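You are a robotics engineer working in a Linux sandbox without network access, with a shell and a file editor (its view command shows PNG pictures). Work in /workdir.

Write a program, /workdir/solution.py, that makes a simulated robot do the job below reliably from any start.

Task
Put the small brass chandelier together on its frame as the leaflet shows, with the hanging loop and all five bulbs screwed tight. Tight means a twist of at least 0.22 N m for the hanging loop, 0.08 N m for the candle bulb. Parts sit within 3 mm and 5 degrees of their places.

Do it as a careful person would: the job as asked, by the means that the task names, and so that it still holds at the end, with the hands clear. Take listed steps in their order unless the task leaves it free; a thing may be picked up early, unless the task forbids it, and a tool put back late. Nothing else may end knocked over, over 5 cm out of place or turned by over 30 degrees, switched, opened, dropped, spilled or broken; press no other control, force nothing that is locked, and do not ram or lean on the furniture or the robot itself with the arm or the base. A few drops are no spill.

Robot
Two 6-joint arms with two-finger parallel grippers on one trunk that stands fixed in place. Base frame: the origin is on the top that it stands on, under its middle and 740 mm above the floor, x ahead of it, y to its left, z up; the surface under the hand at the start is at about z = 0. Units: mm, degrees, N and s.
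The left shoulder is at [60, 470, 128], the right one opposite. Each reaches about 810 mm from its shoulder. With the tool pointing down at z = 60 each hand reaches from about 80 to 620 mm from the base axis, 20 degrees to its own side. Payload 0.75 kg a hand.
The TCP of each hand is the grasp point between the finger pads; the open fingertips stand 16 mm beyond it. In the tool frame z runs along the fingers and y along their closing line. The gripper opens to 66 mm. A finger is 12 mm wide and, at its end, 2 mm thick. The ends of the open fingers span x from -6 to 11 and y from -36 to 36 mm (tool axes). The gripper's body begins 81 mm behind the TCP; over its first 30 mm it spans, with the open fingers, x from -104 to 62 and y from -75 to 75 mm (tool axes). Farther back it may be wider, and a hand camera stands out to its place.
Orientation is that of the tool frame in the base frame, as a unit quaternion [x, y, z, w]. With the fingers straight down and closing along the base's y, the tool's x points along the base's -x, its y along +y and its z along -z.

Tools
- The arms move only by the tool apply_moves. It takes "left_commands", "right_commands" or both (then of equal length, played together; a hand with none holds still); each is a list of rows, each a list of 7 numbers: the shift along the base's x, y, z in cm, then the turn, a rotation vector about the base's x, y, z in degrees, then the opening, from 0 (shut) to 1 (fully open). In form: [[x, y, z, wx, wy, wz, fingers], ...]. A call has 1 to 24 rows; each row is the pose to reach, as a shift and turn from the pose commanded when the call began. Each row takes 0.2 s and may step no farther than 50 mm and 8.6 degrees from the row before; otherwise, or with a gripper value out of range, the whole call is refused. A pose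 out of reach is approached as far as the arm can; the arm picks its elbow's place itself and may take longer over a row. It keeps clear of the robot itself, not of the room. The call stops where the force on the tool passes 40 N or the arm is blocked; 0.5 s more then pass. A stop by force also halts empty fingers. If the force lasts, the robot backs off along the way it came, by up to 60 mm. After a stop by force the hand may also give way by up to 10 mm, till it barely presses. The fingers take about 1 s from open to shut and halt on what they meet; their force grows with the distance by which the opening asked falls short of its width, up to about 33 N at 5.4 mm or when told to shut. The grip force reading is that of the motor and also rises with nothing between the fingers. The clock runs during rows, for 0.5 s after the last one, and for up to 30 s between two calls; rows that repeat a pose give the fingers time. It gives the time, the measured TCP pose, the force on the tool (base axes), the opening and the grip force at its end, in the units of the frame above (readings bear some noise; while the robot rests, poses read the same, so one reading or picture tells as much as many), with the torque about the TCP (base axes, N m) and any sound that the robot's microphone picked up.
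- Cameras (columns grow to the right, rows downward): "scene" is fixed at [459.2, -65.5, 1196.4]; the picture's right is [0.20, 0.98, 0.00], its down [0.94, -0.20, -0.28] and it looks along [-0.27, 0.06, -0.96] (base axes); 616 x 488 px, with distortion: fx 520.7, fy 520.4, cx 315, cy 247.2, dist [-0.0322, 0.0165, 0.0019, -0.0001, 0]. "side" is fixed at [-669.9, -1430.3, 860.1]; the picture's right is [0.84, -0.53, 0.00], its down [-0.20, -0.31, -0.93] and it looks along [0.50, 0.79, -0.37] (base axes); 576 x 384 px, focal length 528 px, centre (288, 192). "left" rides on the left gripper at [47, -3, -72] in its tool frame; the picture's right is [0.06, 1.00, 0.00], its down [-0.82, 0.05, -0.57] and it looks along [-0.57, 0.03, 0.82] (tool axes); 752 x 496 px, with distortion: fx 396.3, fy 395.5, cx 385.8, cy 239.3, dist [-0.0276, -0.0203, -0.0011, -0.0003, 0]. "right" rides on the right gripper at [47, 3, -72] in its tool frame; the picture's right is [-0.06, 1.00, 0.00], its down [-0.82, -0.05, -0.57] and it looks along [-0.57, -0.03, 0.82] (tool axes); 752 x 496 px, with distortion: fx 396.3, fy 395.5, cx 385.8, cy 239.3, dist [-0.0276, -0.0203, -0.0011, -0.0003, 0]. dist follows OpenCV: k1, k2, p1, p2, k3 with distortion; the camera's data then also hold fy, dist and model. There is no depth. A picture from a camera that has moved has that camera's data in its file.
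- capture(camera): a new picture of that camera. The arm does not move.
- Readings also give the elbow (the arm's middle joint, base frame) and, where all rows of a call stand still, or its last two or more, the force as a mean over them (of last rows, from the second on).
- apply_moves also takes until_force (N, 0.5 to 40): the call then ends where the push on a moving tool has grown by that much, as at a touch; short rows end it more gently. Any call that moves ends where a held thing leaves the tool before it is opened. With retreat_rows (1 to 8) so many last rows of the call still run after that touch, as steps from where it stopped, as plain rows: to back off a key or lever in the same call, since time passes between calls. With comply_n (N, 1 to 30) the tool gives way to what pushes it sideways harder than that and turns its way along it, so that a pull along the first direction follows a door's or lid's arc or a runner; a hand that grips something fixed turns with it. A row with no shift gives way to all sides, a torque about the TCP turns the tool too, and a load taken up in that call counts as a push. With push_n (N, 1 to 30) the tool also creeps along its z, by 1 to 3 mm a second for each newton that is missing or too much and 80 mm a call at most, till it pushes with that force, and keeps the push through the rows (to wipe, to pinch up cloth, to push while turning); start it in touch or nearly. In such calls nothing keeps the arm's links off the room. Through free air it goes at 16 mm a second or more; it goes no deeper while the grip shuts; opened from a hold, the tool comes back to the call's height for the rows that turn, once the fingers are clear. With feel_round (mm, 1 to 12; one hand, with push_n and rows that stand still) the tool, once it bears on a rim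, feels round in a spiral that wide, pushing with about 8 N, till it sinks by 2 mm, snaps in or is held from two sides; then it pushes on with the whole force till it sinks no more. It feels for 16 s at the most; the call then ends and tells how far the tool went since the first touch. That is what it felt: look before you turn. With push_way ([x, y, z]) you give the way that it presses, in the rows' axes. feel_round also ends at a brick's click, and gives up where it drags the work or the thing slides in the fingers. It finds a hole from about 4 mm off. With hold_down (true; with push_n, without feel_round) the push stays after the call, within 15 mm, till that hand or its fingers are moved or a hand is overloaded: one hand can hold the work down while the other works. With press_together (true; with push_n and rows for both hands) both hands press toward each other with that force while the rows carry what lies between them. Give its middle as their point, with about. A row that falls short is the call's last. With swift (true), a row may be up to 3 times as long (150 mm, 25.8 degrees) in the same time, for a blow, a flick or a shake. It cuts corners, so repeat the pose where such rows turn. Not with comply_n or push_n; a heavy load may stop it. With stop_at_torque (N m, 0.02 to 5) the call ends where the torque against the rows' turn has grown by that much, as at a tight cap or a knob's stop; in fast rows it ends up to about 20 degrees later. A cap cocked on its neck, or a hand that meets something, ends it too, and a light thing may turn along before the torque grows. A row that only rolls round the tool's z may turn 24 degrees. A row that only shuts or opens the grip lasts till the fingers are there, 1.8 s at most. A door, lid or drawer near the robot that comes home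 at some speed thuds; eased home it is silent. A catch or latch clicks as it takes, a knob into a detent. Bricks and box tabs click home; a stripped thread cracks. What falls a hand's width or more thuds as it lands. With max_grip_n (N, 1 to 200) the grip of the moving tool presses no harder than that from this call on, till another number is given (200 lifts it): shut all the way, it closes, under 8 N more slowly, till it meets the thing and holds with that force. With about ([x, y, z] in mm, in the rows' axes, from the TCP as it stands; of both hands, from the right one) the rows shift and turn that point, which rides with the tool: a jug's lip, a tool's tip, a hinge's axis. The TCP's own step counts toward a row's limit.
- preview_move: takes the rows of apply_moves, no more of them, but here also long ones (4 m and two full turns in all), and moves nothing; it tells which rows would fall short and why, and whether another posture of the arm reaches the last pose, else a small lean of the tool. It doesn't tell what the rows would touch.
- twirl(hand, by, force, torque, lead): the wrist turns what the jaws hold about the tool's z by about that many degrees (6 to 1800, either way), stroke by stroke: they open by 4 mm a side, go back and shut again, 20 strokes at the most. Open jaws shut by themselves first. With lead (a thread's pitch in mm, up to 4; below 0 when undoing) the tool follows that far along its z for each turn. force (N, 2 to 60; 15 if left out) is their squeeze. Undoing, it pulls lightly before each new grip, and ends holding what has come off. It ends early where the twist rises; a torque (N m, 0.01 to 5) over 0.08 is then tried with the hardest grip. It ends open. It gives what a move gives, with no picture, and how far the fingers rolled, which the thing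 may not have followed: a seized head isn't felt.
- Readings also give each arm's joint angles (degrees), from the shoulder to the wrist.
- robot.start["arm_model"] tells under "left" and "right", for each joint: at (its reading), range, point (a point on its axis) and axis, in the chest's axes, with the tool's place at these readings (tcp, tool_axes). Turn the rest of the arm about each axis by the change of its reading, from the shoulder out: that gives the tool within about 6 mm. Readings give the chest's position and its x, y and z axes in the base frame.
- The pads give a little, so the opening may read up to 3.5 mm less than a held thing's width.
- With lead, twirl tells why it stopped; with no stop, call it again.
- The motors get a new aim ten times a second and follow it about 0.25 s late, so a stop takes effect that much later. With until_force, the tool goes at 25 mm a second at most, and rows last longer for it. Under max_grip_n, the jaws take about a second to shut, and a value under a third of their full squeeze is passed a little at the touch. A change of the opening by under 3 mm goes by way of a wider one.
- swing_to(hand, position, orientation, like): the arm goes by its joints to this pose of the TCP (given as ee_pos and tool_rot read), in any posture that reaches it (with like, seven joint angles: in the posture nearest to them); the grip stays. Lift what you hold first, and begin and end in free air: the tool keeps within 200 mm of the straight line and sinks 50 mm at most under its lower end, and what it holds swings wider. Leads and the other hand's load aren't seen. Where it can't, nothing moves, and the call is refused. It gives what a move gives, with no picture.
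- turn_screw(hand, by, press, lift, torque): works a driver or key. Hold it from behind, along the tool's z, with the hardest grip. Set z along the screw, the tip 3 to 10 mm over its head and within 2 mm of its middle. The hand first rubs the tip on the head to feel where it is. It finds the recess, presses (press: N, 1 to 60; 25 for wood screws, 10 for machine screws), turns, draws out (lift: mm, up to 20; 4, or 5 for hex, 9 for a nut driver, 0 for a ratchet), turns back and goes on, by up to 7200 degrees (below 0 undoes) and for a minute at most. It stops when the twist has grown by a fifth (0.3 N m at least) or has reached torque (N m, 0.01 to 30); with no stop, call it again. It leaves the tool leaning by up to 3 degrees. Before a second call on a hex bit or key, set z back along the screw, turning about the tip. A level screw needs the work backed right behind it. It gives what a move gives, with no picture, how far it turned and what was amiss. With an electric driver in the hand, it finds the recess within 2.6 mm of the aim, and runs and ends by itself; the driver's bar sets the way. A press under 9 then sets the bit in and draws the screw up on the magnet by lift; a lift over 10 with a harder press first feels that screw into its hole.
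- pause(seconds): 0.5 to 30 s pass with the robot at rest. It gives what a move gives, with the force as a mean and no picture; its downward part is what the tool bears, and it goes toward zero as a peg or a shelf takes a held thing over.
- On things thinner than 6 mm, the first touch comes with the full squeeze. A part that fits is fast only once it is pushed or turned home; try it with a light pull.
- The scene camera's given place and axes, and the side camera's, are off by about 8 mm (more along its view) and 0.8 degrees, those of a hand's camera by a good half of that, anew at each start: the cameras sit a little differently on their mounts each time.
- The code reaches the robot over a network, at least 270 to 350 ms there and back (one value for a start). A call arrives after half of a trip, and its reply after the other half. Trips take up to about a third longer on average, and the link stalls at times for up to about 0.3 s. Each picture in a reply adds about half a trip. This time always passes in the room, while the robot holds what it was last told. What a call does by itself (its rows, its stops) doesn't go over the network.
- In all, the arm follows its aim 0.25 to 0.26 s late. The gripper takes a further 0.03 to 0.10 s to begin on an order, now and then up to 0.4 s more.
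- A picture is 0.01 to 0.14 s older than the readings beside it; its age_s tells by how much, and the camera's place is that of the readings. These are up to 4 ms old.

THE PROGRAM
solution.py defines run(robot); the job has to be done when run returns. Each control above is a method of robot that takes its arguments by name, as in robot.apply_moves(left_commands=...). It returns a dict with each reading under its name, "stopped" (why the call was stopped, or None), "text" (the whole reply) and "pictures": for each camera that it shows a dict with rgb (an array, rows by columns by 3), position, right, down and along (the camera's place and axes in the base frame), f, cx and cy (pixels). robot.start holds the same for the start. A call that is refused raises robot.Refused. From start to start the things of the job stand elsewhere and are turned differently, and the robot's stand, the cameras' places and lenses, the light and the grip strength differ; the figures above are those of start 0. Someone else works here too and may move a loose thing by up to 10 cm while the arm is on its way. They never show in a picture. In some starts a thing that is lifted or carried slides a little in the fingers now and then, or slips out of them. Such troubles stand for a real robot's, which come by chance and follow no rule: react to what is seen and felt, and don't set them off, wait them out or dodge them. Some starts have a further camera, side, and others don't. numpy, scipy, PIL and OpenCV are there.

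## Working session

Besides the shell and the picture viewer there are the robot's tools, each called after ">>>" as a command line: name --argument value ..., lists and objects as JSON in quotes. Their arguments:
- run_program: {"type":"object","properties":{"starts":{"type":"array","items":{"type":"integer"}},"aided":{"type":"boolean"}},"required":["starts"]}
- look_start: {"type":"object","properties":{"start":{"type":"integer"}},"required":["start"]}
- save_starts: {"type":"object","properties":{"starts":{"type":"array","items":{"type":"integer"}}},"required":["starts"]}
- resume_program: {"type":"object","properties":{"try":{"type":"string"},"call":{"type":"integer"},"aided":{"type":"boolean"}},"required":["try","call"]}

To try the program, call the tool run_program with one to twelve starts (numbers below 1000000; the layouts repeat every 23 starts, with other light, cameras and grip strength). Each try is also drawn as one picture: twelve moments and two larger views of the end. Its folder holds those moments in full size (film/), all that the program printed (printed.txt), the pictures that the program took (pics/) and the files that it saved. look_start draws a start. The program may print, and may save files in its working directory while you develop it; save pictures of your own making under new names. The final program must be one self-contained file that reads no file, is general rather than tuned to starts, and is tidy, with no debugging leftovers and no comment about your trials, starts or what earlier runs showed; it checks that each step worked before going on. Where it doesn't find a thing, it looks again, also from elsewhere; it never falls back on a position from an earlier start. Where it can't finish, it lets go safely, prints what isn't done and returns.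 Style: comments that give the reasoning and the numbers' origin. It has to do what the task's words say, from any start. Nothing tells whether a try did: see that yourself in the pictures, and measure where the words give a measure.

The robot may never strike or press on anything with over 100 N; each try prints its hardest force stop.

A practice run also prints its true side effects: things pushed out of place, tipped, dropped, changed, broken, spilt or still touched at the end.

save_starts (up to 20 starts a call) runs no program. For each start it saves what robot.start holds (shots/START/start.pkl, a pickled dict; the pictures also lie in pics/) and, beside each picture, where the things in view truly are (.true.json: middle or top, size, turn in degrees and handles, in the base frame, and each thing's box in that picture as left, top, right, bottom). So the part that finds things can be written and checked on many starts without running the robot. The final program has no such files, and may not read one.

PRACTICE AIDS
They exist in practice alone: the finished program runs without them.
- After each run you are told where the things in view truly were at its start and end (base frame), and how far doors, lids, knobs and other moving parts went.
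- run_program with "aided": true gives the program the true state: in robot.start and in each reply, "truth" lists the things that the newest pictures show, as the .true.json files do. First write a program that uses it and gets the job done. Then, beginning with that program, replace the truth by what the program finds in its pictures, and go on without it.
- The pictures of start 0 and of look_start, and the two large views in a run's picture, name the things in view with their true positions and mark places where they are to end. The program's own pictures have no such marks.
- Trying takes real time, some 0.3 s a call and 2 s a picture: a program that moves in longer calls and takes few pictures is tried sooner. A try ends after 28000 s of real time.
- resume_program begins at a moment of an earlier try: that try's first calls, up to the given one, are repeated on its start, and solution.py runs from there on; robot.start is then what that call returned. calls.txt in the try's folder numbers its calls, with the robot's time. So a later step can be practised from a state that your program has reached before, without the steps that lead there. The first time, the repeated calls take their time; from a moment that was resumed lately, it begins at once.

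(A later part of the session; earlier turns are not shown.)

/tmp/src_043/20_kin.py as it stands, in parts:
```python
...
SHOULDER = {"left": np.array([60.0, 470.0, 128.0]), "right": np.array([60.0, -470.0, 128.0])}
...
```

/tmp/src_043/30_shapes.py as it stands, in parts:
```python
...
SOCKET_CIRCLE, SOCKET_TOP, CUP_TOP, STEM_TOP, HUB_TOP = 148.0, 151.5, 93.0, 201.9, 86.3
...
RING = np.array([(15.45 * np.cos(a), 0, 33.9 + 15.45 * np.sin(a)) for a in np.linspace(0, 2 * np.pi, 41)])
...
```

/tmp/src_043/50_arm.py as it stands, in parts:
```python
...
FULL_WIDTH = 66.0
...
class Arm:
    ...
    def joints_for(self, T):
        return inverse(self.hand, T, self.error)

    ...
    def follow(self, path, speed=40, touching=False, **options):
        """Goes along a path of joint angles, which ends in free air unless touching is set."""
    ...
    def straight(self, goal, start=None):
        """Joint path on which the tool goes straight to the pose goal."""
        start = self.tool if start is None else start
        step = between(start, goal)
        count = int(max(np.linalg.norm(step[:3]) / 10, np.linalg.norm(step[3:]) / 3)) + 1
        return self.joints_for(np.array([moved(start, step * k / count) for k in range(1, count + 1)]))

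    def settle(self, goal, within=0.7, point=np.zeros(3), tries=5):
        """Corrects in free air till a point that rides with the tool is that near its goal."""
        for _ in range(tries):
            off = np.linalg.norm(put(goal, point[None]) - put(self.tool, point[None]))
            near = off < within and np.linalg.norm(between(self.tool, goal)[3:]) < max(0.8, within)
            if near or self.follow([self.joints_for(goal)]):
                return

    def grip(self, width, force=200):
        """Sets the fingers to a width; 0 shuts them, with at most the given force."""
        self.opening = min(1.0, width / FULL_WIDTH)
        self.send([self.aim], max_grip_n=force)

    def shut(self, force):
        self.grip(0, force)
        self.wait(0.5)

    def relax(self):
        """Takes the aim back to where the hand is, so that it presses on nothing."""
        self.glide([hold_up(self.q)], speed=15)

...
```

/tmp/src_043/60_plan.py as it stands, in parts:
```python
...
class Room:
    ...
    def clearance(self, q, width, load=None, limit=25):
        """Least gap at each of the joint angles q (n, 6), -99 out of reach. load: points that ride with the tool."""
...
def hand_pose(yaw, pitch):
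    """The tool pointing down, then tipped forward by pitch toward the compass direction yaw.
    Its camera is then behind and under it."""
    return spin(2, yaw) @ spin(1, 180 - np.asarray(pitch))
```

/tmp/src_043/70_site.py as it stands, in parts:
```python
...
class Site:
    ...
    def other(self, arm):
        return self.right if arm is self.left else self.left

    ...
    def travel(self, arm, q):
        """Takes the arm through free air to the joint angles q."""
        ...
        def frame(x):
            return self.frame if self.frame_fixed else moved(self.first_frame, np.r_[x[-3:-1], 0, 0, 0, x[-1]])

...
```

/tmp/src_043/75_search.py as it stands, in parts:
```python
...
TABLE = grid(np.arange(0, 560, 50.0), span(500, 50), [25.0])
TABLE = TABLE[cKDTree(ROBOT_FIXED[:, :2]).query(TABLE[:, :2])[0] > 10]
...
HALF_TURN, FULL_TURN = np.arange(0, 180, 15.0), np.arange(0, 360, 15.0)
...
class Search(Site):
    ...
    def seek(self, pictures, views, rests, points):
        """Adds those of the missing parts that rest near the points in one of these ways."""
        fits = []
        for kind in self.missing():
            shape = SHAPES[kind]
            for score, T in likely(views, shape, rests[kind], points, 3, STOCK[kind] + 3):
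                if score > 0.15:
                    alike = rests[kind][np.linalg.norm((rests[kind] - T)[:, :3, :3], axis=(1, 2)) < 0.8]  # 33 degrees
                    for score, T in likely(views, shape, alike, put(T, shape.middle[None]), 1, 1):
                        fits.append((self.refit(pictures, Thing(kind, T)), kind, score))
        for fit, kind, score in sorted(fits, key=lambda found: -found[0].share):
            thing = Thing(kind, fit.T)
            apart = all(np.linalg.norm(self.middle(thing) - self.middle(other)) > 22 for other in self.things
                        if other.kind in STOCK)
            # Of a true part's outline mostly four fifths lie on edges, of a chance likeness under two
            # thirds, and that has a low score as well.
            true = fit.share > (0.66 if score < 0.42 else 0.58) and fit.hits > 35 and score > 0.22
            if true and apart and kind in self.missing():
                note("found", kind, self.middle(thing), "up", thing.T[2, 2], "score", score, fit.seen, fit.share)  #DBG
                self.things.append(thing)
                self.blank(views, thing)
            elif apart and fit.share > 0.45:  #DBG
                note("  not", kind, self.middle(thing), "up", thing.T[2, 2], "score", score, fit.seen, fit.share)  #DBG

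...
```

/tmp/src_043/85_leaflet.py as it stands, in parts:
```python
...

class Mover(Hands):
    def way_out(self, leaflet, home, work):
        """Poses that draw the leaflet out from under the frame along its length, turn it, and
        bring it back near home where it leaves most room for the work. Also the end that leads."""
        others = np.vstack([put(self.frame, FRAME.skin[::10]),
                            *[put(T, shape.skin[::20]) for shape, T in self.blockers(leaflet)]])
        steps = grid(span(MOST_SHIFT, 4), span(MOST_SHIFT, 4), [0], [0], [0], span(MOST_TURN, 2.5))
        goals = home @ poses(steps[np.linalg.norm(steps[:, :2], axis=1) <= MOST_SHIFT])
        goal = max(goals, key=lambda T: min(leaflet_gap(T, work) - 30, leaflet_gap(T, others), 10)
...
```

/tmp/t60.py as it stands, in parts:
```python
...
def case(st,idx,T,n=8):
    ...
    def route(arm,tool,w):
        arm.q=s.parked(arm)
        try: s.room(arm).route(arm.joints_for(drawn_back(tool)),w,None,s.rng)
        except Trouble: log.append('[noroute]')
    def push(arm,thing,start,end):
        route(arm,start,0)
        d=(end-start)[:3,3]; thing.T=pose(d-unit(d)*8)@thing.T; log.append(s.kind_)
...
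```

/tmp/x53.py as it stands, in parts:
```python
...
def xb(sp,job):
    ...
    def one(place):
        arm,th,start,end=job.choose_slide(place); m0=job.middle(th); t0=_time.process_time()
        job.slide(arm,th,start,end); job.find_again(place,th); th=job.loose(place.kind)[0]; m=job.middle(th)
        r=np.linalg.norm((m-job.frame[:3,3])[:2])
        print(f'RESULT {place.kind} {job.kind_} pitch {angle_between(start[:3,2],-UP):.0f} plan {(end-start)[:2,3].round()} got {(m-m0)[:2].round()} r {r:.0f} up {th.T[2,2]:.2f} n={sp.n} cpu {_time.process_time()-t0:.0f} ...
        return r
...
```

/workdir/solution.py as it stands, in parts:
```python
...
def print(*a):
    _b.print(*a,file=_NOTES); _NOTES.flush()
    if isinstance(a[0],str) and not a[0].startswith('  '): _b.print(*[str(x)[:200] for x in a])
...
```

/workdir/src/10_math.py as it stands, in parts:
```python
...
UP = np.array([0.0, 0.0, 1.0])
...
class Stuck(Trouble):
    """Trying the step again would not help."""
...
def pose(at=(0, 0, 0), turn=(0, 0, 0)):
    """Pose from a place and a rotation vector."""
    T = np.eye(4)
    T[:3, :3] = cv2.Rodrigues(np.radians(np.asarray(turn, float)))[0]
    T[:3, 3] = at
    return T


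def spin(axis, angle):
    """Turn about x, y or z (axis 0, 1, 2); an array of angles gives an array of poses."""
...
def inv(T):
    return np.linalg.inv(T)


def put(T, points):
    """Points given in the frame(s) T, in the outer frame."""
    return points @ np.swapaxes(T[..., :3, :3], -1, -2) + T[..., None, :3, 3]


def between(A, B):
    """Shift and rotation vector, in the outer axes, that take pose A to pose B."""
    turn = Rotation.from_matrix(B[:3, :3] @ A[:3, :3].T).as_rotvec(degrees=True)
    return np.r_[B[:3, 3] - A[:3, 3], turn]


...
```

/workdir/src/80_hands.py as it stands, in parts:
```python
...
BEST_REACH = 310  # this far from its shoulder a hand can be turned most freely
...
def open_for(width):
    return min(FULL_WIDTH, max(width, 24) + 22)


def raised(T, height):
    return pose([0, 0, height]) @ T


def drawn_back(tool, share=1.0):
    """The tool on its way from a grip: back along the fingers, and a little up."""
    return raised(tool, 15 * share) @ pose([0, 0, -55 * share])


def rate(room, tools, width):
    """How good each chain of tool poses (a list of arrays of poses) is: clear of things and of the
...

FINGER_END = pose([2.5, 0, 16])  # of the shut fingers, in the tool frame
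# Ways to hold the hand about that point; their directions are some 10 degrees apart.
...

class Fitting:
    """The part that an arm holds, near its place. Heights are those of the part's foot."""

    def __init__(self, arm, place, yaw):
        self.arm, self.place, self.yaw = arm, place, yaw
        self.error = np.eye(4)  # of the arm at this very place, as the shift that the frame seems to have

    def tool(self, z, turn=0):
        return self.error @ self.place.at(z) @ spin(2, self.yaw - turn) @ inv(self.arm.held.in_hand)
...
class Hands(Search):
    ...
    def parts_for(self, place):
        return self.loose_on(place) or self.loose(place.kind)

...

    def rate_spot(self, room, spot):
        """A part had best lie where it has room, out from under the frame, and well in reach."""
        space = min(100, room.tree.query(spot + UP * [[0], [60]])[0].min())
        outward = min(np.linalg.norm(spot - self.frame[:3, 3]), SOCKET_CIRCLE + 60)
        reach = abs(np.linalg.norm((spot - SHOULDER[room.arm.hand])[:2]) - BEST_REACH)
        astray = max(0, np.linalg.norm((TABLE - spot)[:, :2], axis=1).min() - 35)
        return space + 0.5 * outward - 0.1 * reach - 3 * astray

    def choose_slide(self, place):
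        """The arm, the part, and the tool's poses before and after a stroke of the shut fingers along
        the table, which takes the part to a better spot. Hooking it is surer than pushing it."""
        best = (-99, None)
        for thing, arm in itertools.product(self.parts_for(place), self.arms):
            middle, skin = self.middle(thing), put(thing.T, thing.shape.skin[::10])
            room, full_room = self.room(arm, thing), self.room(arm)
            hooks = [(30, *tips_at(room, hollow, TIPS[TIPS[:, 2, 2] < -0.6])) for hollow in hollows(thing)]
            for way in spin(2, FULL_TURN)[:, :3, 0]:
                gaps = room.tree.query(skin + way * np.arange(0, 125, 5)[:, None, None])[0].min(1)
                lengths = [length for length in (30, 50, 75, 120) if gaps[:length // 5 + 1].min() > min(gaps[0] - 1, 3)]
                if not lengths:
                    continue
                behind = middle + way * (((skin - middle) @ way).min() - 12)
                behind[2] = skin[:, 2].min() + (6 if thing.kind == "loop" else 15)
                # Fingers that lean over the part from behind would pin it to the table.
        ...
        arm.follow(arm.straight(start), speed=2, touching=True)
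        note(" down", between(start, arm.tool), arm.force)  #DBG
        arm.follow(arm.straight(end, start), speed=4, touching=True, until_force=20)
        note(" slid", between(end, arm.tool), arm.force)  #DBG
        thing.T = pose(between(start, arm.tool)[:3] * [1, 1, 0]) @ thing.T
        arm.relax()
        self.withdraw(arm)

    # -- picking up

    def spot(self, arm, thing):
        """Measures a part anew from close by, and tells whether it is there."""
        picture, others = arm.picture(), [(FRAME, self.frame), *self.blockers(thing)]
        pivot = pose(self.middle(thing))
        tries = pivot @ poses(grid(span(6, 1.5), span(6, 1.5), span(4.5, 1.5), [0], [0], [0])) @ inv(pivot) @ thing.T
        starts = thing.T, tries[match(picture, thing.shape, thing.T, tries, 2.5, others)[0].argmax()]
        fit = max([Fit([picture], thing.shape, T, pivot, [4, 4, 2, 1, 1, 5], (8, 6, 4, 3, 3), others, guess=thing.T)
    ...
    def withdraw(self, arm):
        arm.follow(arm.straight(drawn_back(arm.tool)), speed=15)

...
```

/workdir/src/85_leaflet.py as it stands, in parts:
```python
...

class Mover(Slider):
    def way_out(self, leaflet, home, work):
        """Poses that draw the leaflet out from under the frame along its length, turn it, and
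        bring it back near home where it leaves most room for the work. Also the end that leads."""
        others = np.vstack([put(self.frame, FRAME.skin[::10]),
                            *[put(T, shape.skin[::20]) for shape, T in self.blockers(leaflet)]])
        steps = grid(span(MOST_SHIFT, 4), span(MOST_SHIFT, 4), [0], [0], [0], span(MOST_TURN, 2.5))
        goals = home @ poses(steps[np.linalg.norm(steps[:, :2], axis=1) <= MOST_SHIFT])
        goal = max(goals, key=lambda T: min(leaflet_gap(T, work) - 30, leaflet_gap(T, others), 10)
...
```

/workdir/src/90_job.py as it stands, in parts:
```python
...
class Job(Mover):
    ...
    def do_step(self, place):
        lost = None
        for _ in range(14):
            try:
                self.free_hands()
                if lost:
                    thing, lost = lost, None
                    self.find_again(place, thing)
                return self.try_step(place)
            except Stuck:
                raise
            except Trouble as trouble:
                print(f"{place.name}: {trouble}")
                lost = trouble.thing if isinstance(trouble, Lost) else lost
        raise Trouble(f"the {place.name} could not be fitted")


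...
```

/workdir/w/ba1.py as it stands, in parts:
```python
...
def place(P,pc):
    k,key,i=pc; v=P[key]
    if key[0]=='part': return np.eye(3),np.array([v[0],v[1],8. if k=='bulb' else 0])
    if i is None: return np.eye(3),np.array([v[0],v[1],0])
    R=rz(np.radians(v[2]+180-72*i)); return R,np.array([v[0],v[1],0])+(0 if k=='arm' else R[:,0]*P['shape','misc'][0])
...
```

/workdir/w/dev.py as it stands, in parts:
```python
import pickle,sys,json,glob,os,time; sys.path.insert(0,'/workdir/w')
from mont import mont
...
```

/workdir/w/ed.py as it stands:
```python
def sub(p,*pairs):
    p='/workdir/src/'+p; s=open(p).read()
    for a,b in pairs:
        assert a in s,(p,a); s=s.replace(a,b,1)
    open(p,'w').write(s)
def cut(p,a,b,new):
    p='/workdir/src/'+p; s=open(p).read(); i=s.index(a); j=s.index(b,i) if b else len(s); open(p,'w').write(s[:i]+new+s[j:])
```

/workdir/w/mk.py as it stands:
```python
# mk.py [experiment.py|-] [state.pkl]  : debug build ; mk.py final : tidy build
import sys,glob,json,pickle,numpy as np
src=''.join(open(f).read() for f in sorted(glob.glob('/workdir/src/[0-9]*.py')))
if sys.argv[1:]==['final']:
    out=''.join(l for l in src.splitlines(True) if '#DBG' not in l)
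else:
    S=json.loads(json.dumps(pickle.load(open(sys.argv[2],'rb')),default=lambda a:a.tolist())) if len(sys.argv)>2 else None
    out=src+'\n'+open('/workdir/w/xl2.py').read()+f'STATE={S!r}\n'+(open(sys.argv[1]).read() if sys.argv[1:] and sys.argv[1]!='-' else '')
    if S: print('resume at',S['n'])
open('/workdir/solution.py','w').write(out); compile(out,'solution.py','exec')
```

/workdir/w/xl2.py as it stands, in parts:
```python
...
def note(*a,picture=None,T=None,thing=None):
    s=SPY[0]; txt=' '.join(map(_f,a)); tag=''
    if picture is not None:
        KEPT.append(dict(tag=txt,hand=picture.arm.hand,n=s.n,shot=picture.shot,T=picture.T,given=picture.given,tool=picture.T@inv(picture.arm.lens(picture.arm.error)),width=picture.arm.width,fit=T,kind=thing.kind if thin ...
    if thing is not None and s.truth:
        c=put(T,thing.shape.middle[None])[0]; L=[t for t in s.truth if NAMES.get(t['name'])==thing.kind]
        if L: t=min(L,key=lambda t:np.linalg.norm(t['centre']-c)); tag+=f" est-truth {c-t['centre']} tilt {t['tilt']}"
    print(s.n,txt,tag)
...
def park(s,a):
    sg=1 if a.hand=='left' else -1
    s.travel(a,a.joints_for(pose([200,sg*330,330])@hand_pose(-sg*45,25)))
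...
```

```bash
cd /workdir; python3 - <<'E'
import sys; sys.path.insert(0,'/workdir/w')
from ed import *
cut('80_hands.py','FINGER_END = ','class Fitting:','')
cut('80_hands.py','    def rate_spot(self','    # -- picking up','')
open('/workdir/src/82_slide.py','w').write('''

# -------------------------------------------- sliding a part out into the open

FINGER_END = pose([2.5, 0, 16])  # in the tool frame
# Ways to hold the hand about that point; their directions are some 10 degrees apart.
TIPS = np.concatenate([hand_pose(yaw, pitch) @ spin(2, FULL_TURN[::2]) @ inv(FINGER_END)
                       for pitch in range(0, 71, 10) for yaw in np.arange(0, 360, 600 / max(pitch, 1))])
# A hold on a part: how surely the part follows the hand, the fingers' opening, tool poses and their scores.
Hold = namedtuple("Hold", "sureness width tools score")


def hold_at(room, point, hands, sureness, width=0):
    """The hold with those of the hand's poses that get the fingers' ends to a point best."""
    tools = pose(point) @ hands
    tools = tools[room.clearance(room.arm.joints_for(tools), width, limit=3) > 2]
    score = rate(room, [drawn_back(tools), drawn_back(tools, 0.5), tools], width)
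    order = np.argsort(-score)[:min(100, (score > 0).sum())]
    return Hold(sureness, width, tools[order], score[order])


def pinches(room, thing):
    """The fingers take the part anyhow, in its middle or near one end."""
    hands = TIPS[abs(TIPS[:, 2, 1]) < 0.4] @ pose([0, 0, 6])
    points = put(thing.T, np.outer([0.3, 1, 1.7], thing.shape.middle))
    return [hold_at(room, point, hands, 1, width) for point in points for width in (open_for(0), FULL_WIDTH)]


def hooks(room, thing):
    """The shut fingers reach into the loop's ring, or bear on the column's waist or on the crown's top.
    That also rights a crown that lies on its side."""
    hands, skin = TIPS[TIPS[:, 2, 2] < -0.7], put(thing.T, thing.shape.skin)
    if thing.kind == "loop" and abs(thing.T[2, 1]) > 0.9:
        return [hold_at(room, put(thing.T, RING).mean(0) - 2 * UP, hands, 1)]
    if thing.kind == "column" and abs(thing.T[2, 2]) < 0.5:
        return [hold_at(room, put(thing.T, 9 * UP[None])[0] + 14 * UP, hands, 0.1)]
    if thing.kind == "crown":
        return [hold_at(room, skin[skin[:, 2] > skin[:, 2].max() - 1.5].mean(0), hands, 0.3)]
    return []


def push(room, thing, way):
    """The shut fingers go behind the part. If they leant over it, they would pin it to the table."""
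    skin = put(thing.T, thing.shape.skin)
    middle = skin.mean(0)
    x, y, _ = middle + way * (((skin - middle) @ way).min() - 12)
    z = skin[:, 2].min() + (6 if thing.kind == "loop" else 15)
    return hold_at(room, [x, y, z], TIPS[TIPS[:, :3, 2] @ way > -0.5], 0.7)


class Slider(Hands):
    """For a part that has fallen to where it can't be picked up."""

    def rate_spot(self, room, spot):
        """A part had best lie where it has room, out from under the frame, and well in reach."""
        space = min(100, room.tree.query(spot + UP * [[0], [60]])[0].min())
        outward = min(np.linalg.norm(spot - self.frame[:3, 3]), SOCKET_CIRCLE + 60)
        reach = min(abs(np.linalg.norm((spot - shoulder)[:2]) - BEST_REACH) for shoulder in SHOULDER.values())
        astray = max(0, np.linalg.norm((TABLE - spot)[:, :2], axis=1).min() - 35)
        return space + 0.5 * outward - 0.1 * reach - 3 * astray

    def choose_slide(self, place):
        """The arm, the part, the fingers' opening, and the tool's poses before and after the stroke
        along the table that promises most."""
        best = (-np.inf, None)
        for thing, arm in itertools.product(self.parts_for(place), self.arms):
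            middle, skin = self.middle(thing), put(thing.T, thing.shape.skin[::10])
            room, full_room = self.room(arm, thing), self.room(arm)
            holds = pinches(full_room, thing) + hooks(room, thing)
            for way in spin(2, FULL_TURN)[:, :3, 0]:
                gaps = room.tree.query(skin + way * np.arange(0, 125, 5)[:, None, None])[0].min(1)
                free = 5 * np.argmin(np.r_[gaps > min(gaps[0] - 1, 3), False])
                lengths = [length for length in (30, 50, 75, 120) if length < free]
                for hold in [push(full_room, thing, way), *holds] if lengths else ():
                    for length in lengths if len(hold.tools) else ():
                        chain = [pose(way * gone) @ hold.tools for gone in np.arange(length + 8, 0, -20)[::-1]]
                        score = np.minimum(hold.score, rate(room, [*chain, drawn_back(chain[-1])], hold.width))
                        gain = self.rate_spot(room, middle + way * length) - self.rate_spot(room, middle)
                        k, total = score.argmax(), hold.sureness * (gain + score.max())
                        if score[k] > 0 and total > best[0]:
                            best = total, (arm, thing, hold.width, hold.tools[k], chain[-1][k])
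                            self.kind_ = "d" if hold.width else "p" if hold.sureness == 0.7 else "h"  #DBG
        if best[1] is None:
            raise Stuck(f"neither hand gets at the {place.kind}")
        note("SLIDE", self.kind_, best[1][0].hand, self.middle(best[1][1]), "w", best[1][2], "from", (best[1][3] @ FINGER_END)[:3, 3], "to", (best[1][4] @ FINGER_END)[:3, 3], "z", best[1][3][:3, 2], "score", best[0])  #DBG
        return best[1]

    def slide(self, arm, thing, width, start, end):
        self.park(self.other(arm))
        arm.grip(width, 10)
        self.travel(arm, arm.joints_for(drawn_back(start)))
        arm.follow(arm.straight(drawn_back(start, 0.25)), speed=8)
        arm.settle(drawn_back(start, 0.25), 1.2)
        # The joints' friction lets the hand rise by some 4 mm on its way. So shut fingers aim a little
        # lower where they pass over the table, and well lower where they bear on top of the part.
        lower = 0 if width else 7 if (start @ FINGER_END)[2, 3] > 20 else 3
        start, end = raised(start, -lower), raised(end, -lower)
        arm.follow(arm.straight(start), speed=2, touching=True)
        arm.shut(10)
        note(" down", between(start, arm.tool), arm.force, arm.width)  #DBG
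        arm.follow(arm.straight(end, start), speed=4, touching=True, until_force=20)
        note(" slid", between(end, arm.tool), arm.force, arm.width)  #DBG
        thing.T = pose(between(start, arm.tool)[:3] * [1, 1, 0]) @ thing.T
        arm.relax()
        arm.grip(width, 10)
        self.withdraw(arm)
''')
sub('85_leaflet.py',("class Mover(Hands)","class Mover(Slider)"))
s=open('/tmp/t60.py').read()
s=s.replace("""    def push(arm,thing,start,end):
        route(arm,start,0)""","""    def push(arm,thing,w,start,end):
        route(arm,start,w)""")
open('/tmp/t60.py','w').write(s)
s=open('/tmp/x53.py').read().replace("arm,th,start,end=job.choose_slide","arm,th,w,start,end=job.choose_slide").replace("job.slide(arm,th,start,end)","job.slide(arm,th,w,start,end)")
open('/tmp/x53.py','w').write(s)
E
cat src/85_leaflet.py
export OMP_NUM_THREADS=1; (V=0 timeout 560 python3 /tmp/t60.py frame 20 0 > /tmp/o1.txt 2>&1 ) & V=0 timeout 560 python3 /tmp/t60.py frame 12 1 2 > /tmp/o2.txt 2>&1; wait; cat /tmp/o1.txt /tmp/o2.txt
```

```text
# ------------------------------------------------- a leaflet that is in the way

BOARD = pose([0, -96, 2]) @ spin(0, -30)  # x along the leaflet's board, z up its slope
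# Of the 5 cm and 30 degrees that the leaflet may end out of place, some is kept for it to slip in the fingers.
MOST_SHIFT, MOST_TURN = 36, 25


def leaflet_gap(T, points):
    """How far the points stay outside the leaflet at the pose(s) T, at the least."""
    planes = SHAPES["leaflet"].pieces[0].planes
    return (put(inv(T), points) @ planes[:, :3].T + planes[:, 3]).max(-1).min(-1)


class Mover(Slider):
    def way_out(self, leaflet, home, work):
        """Poses that draw the leaflet out from under the frame along its length, turn it, and
        bring it back near home where it leaves most room for the work. Also the end that leads."""
        others = np.vstack([put(self.frame, FRAME.skin[::10]),
                            *[put(T, shape.skin[::20]) for shape, T in self.blockers(leaflet)]])
        steps = grid(span(MOST_SHIFT, 4), span(MOST_SHIFT, 4), [0], [0], [0], span(MOST_TURN, 2.5))
        goals = home @ poses(steps[np.linalg.norm(steps[:, :2], axis=1) <= MOST_SHIFT])
        goal = max(goals, key=lambda T: min(leaflet_gap(T, work) - 30, leaflet_gap(T, others), 10)
                   - 0.05 * np.linalg.norm(between(home, T)))
        end = -np.sign(put(inv(leaflet.T), self.frame[None, :3, 3])[0, 0])
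        for out in range(0, 130, 10):
            first = leaflet.T @ pose([end * out, 0, 0])
            second = goal @ pose([end * max(0, end * (inv(goal) @ first)[0, 3]), 0, 0])
            legs = (leaflet.T, first), (first, second), (second, goal)
            way = np.array([moved(A, between(A, B) * k) for A, B in legs for k in np.linspace(0, 1, 9)[1:]])
            if leaflet_gap(way[7:], others).min() > min(12, leaflet_gap(goal, others) - 1):
                note("leaflet way", out, between(home, goal), leaflet_gap(goal, work), leaflet_gap(goal, others))  #DBG
                return way, end
        raise Trouble("the leaflet is in the way and can't be moved")

    def drag(self, leaflet, way, end):
        """Pinches the leaflet's board deeply at one end and slides it along the way."""
        grips = np.array([BOARD @ pose([end * 185, 0, height]) @ spin(1, -end * (90 + tilt)) @ spin(2, roll)
                          for height, tilt, roll in grid(np.arange(90, 280, 20), np.arange(0, 70, 10), [0, 180])])
        grips = grips[leaflet_gap(np.eye(4), put(grips, BODY_BALLS[:, :3])) > 32]
        chain = [leaflet.T @ grips @ pose([0, 0, -65]), *(np.array([leaflet.T, *way[3::4]])[:, None] @ grips),
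                 way[-1] @ grips @ pose([0, 0, -65])]
        # The lower the grip, the less the leaflet tips.
        scores = np.array([rate(self.room(arm, leaflet), chain, FULL_WIDTH) - grips[:, 2, 3] / 30 for arm in self.arms])
        if scores.max() < -50:
            raise Trouble("neither hand finds a grip on the leaflet")
        arm, grip = self.arms[scores.max(1).argmax()], grips[scores.max(0).argmax()]
        note("leaflet grip", arm.hand, grip[:3, 3], grip[:3, 2], grip[:3, 0], scores.max())  #DBG
        self.travel(arm, arm.joints_for(leaflet.T @ grip @ pose([0, 0, -65])))
        arm.follow(arm.straight(leaflet.T @ grip), speed=15)
        arm.settle(leaflet.T @ grip, 2)
        arm.shut(200)
        note(" shut", arm.width, between(leaflet.T @ grip, arm.tool))  #DBG
        if 0.5 < arm.width < 8:
            arm.follow(arm.joints_for(way @ grip), speed=10, touching=True, until_force=15)
            note(" dragged", arm.width, between(way[-1] @ grip, arm.tool), arm.force, arm.moment * 100)  #DBG
            arm.relax()
            leaflet.T = arm.tool @ inv(grip)
        arm.grip(FULL_WIDTH)
        arm.follow(arm.straight(arm.tool @ pose([0, 0, -65])), speed=15)
        self.park(arm)

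    def make_room(self):
        """Moves the leaflet a little if it stands over a socket or too near one for the fingers."""
        leaflet = self.loose("leaflet")[0]
        work = put(self.frame @ np.array(SOCKETS), grid([0], [0], np.arange(CUP_TOP, 260, 20))).reshape(-1, 3)
        home = leaflet.T
        for _ in range(4):
            off = between(home, leaflet.T)
            note("leaflet off", off, leaflet_gap(leaflet.T, work))  #DBG
            if leaflet_gap(leaflet.T, work) > 22 and np.linalg.norm(off[:2]) < 44 and abs(off[5]) < 28:
                return
            self.drag(leaflet, *self.way_out(leaflet, home, work))
            self.things.remove(leaflet)
            leaflet = self.find_leaflet()
        raise Trouble("the leaflet stays in the way")
0 ok    L10 column up 0.09 at [205.  41.] r 99 a 162 d end [102. 101.] 7s
1 ok    L22 column up -0.19 at [382. 153.] r 165 a 60 d end [369. 202.] 12s
2 ok    L12 column up 0.09 at [254.  37.] r 99 a 164 d end [170. 122.] 4s
3 ok    L22 column up 0.09 at [202. 135.] r 159 a 128 d end [127. 135.] 13s
4 ok    L4 column up 0.09 at [313. 104.] r 95 a 82 hs end [ 60. 150.] 9s
5 ok    L2 column up 0.09 at [414. 138.] r 172 a 48 d end [445. 254.] 9s
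6 ok    L19 column up -0.19 at [182. 116.] r 158 a 138 s end [ 60. 150.] 4s
7 ok    L1 column up -0.19 at [237.  87.] r 99 a 129 ds end [390. 420.] 8s
8 ok    L2 column up 0.09 at [209. 129.] r 150 a 127 s end [ 330. -240.] 3s
9 ok    L16 column up 0.09 at [307.  77.] r 67 a 84 phd end [ 73. 154.] 20s
10 ok    L13 column up 0.09 at [337.  95.] r 93 a 66 d end [397. 199.] 4s
11 ok    L18 column up -0.19 at [156.  73.] r 157 a 156 s end [ 60. 150.] 3s
12 ok    L0 column up -0.19 at [189. 144.] r 174 a 130 s end [ 180. -210.] 3s
13 ok    L17 column up -0.19 at [157.  63.] r 153 a 160 d end [144. 111.] 10s
14 ok    L14 column up 0.09 at [206.  50.] r 102 a 157 s end [120. 210.] 4s
15 ok    L0 column up -0.19 at [324.  67.] r 62 a 68 hss end [150. 210.] 11s
16 ok    L8 column up -0.19 at [323.  92.] r 85 a 75 ds end [420. 420.] 11s
17 ok    L1 column up 0.09 at [229. 175.] r 179 a 113 d end [229. 250.] 11s
18 ok    L17 column up -0.19 at [115.  28.] r 186 a 174 ds end [240. 270.] 13s
19 ok    L7 column up -0.19 at [365. 123.] r 131 a 60 s end [ 60. 150.] 3s
== frame 0 20 of 20
0 ok    L11 crown up 1.00 at [219. 106.] r 126 a 130  end [219. 106.] 2s
1 ok    L8 crown up 1.00 at [226. 125.] r 137 a 123  end [226. 125.] 2s
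2 ok    L22 crown up -1.00 at [352. 120.] r 121 a 65 ss end [396. 340.] 4s
3 ok    L21 crown up -1.00 at [225. -12.] r 78 a -163 hs end [ 330. -432.] 9s
4 ok    L21 crown up 0.57 at [214. 162.] r 175 a 120  end [214. 162.] 1s
5 ok    L2 crown up 1.00 at [385. 157.] r 170 a 60  end [385. 157.] 1s
6 ok    L17 crown up -1.00 at [240. 186.] r 186 a 109 s end [417. 379.] 2s
7 ok    L11 crown up 1.00 at [161.  94.] r 163 a 149  end [161.  94.] 2s
8 ok    L5 crown up 0.57 at [340. 114.] r 112 a 69  end [340. 114.] 2s
9 ok    L22 crown up 0.57 at [200.  40.] r 105 a 163 d end [84. 71.] 9s
10 ok    L9 crown up 1.00 at [276.  27.] r 76 a 167 h end [211.  64.] 8s
11 STUCK L12 crown up 0.57 at [407.  59.] r 75 a 40 p end [407.  29.] 7s
== frame 1 11 of 12
0 ok    L14 loop up -0.19 at [285. 124.] r 115 a 98 cch end [254. 240.] 8s
1 ok    L14 loop up -0.19 at [432.  92.] r 155 a 32 ds end [360. 330.] 7s
2 ok    L17 loop up -0.19 at [275. 188.] r 180 a 98 s end [300. 360.] 1s
3 ok    L22 loop up -0.19 at [397.  91.] r 126 a 40 pss end [210. 240.] 6s
4 STUCK L11 loop up -0.19 at [215.   7.] r 85 a -178  end [215.   7.] 4s
5 ok    L4 loop up -0.19 at [218.  70.] r 102 a 144 ch end [114. 130.] 8s
6 ok    L4 loop up -0.19 at [231. 106.] r 118 a 126 ch end [127. 166.] 8s
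7 ok    L22 loop up -0.19 at [287. 176.] r 166 a 95 s end [210. 240.] 1s
8 ok    L10 loop up -0.19 at [376. 101.] r 119 a 50 ds end [ 60. 150.] 7s
9 ok    L3 loop up -0.19 at [219. 108.] r 127 a 129 h end [134. 193.] 6s
10 ok    L2 loop up -0.19 at [421.  84.] r 141 a 31 ps end [330. 390.] 6s
11 ok    L15 loop up -0.19 at [354. 152.] r 152 a 69 s end [150. 120.] 1s
== frame 2 11 of 12
```

```bash
cd /workdir; python3 - <<'E'
import sys; sys.path.insert(0,'/workdir/w')
from ed import *
sub('82_slide.py',("TIPS[TIPS[:, 2, 2] < -0.7]","TIPS[TIPS[:, 2, 2] < -0.6]"))
E
grep -H "  not " runs/03[5-9]*/notes.txt runs/04*/notes.txt | sed 's/runs\///; s/\/notes.txt//' | awk '{sc=$(NF-2); sh=$NF; if (sc>=0.3 && sh>=0.52) print}' | uniq | awk '!s[$1 $3 $(NF-1)]++' | cut -c1-130 | head -70
```

```text
036_start111:57   not sleeve [ 289.2 -213.4   11.5] up -0.0 score 0.32 65 0.77 
041_start20002:58   not sleeve [244.6 360.   28.7] up 1.0 score 0.51 213 0.62 
043_start0:261   not column [300.2 121.3  29.1] up 0.28 score 0.42 471 0.52 
043_start0:261   not column [300.4 121.2  29.1] up 0.28 score 0.42 468 0.52 
043_start0:291   not column [299.8 118.9  29.9] up 0.29 score 0.48 964 0.53 
043_start0:291   not column [300.3 121.1  29.6] up 0.28 score 0.48 910 0.54 
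043_start0:510   not loop [226.2  57.4   7.2] up -0.2 score 0.39 771 0.65 
043_start0:510   not loop [226.2  57.4   7.4] up -0.23 score 0.38 770 0.62 
043_start9:91   not loop [501.5 226.7  14.6] up 0.03 score 0.38 227 0.66 
043_start9:91   not loop [499.3 236.8  19. ] up -0.72 score 0.3 174 0.57 
046_start5:298   not column [240.5 173.7  18.2] up -0.18 score 0.39 328 0.57 
046_start9:415   not column [365.5 123.1  18.5] up -0.19 score 0.4 485 0.66 
```

```bash
cd /workdir; python3 - <<'E'
import sys; sys.path.insert(0,'/workdir/w')
from ed import *
sub('75_search.py',("0.66 if score < 0.42 else 0.58","0.66 if score < 0.37 else 0.58"))
sub('90_job.py',("for _ in range(14):","for _ in range(18):"))
E
python3 w/mk.py final; awk 'length>120{print FILENAME": "FNR": "length}' solution.py; wc -l solution.py
export OMP_NUM_THREADS=1; cat /tmp/t52.py | head -30; (V=0 timeout 280 python3 /tmp/t52.py 1 4 5 6 > /tmp/o1.txt 2>&1 ) & V=0 timeout 280 python3 /tmp/t52.py 1 7 8 10 > /tmp/o2.txt 2>&1; wait; cat /tmp/o1.txt /tmp/o2.txt; python3 w/mk.py
```

```text
2056 solution.py
import sys; sys.path.insert(0,'/tmp')
import os; os.environ['V']='0'
from t19 import *
rng=np.random.default_rng(int(sys.argv[1]))
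for st in map(int,sys.argv[2:]):
    s=world(st); s.steps=s.places(); out=[]
    if s.missing(): print(st,'missing',s.missing()); continue
    s.things=[t for t in s.things if t.kind!='leaflet' or leaflet_gap(t.T,put(s.frame@np.array(SOCKETS),grid([0],[0],np.arange(CUP_TOP,260,20))).reshape(-1,3))>22]
    for a in s.arms: a.error=rng.normal(size=17)*ERROR_SPREAD*.8
    def pick(place,arm,thing,T,how,grip): s.th=thing; thing.T=T
    def put_on(arm,place): s.th.T=place.at(place.rest); s.th.place=place; place.thing=s.th
    def sd(arm): s.th.T=s.th.spare_spot
    s.pick=pick; s.put_on=put_on; s.set_down=sd; s.spot=lambda *a:True
    t0=time.time()
    try:
      for pl in s.steps:
        tag=''
        for k in range(5):
            w=s.choose_grip(pl)
            if w: break
            if s.hand_over(pl): tag+='H'
            else: s.shift_part(pl); tag+='S'
        else: raise Trouble('loops')
        s.pick(pl,*w); s.put_on(w[0],pl); pl.done=True
        if pl.thread: tag+=f'/{s.choose_stroke(pl)[0]:.0f}'
        s.th.T=pl.seat
        out.append(w[0].hand[0]+tag)
    except Trouble as e: out.append('!!!! '+str(e))
    print(st,*out,round(time.time()-t0),flush=True)
4 l l l/158 l l l l l r/180 r/330 r/158 r/315 r/330 20
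5 l l l/158 l l l l l r/180 r/330 r/158 r/330 r/330 21
6 l l l/158 r l l l l r/172 r/330 r/158 r/315 r/330 18
7 l l l/165 r l l l l l/180 r/330 r/158 r/330 r/330 21
8 l l l/158 r l l l l l/180 r/330 r/158 r/330 r/330 19
10 l l l/158 r l l l l r/172 r/330 r/158 r/315 r/330 20
```

```bash
cd /workdir; export OMP_NUM_THREADS=1; python3 w/mk.py; wc -l solution.py; ls runs | tail -5; python3 -c "import ast;ast.parse(open('solution.py').read());print('ok')"
```

```text
2166 solution.py
045_start3
045_start9
046_start17
046_start5
046_start9
ok
```

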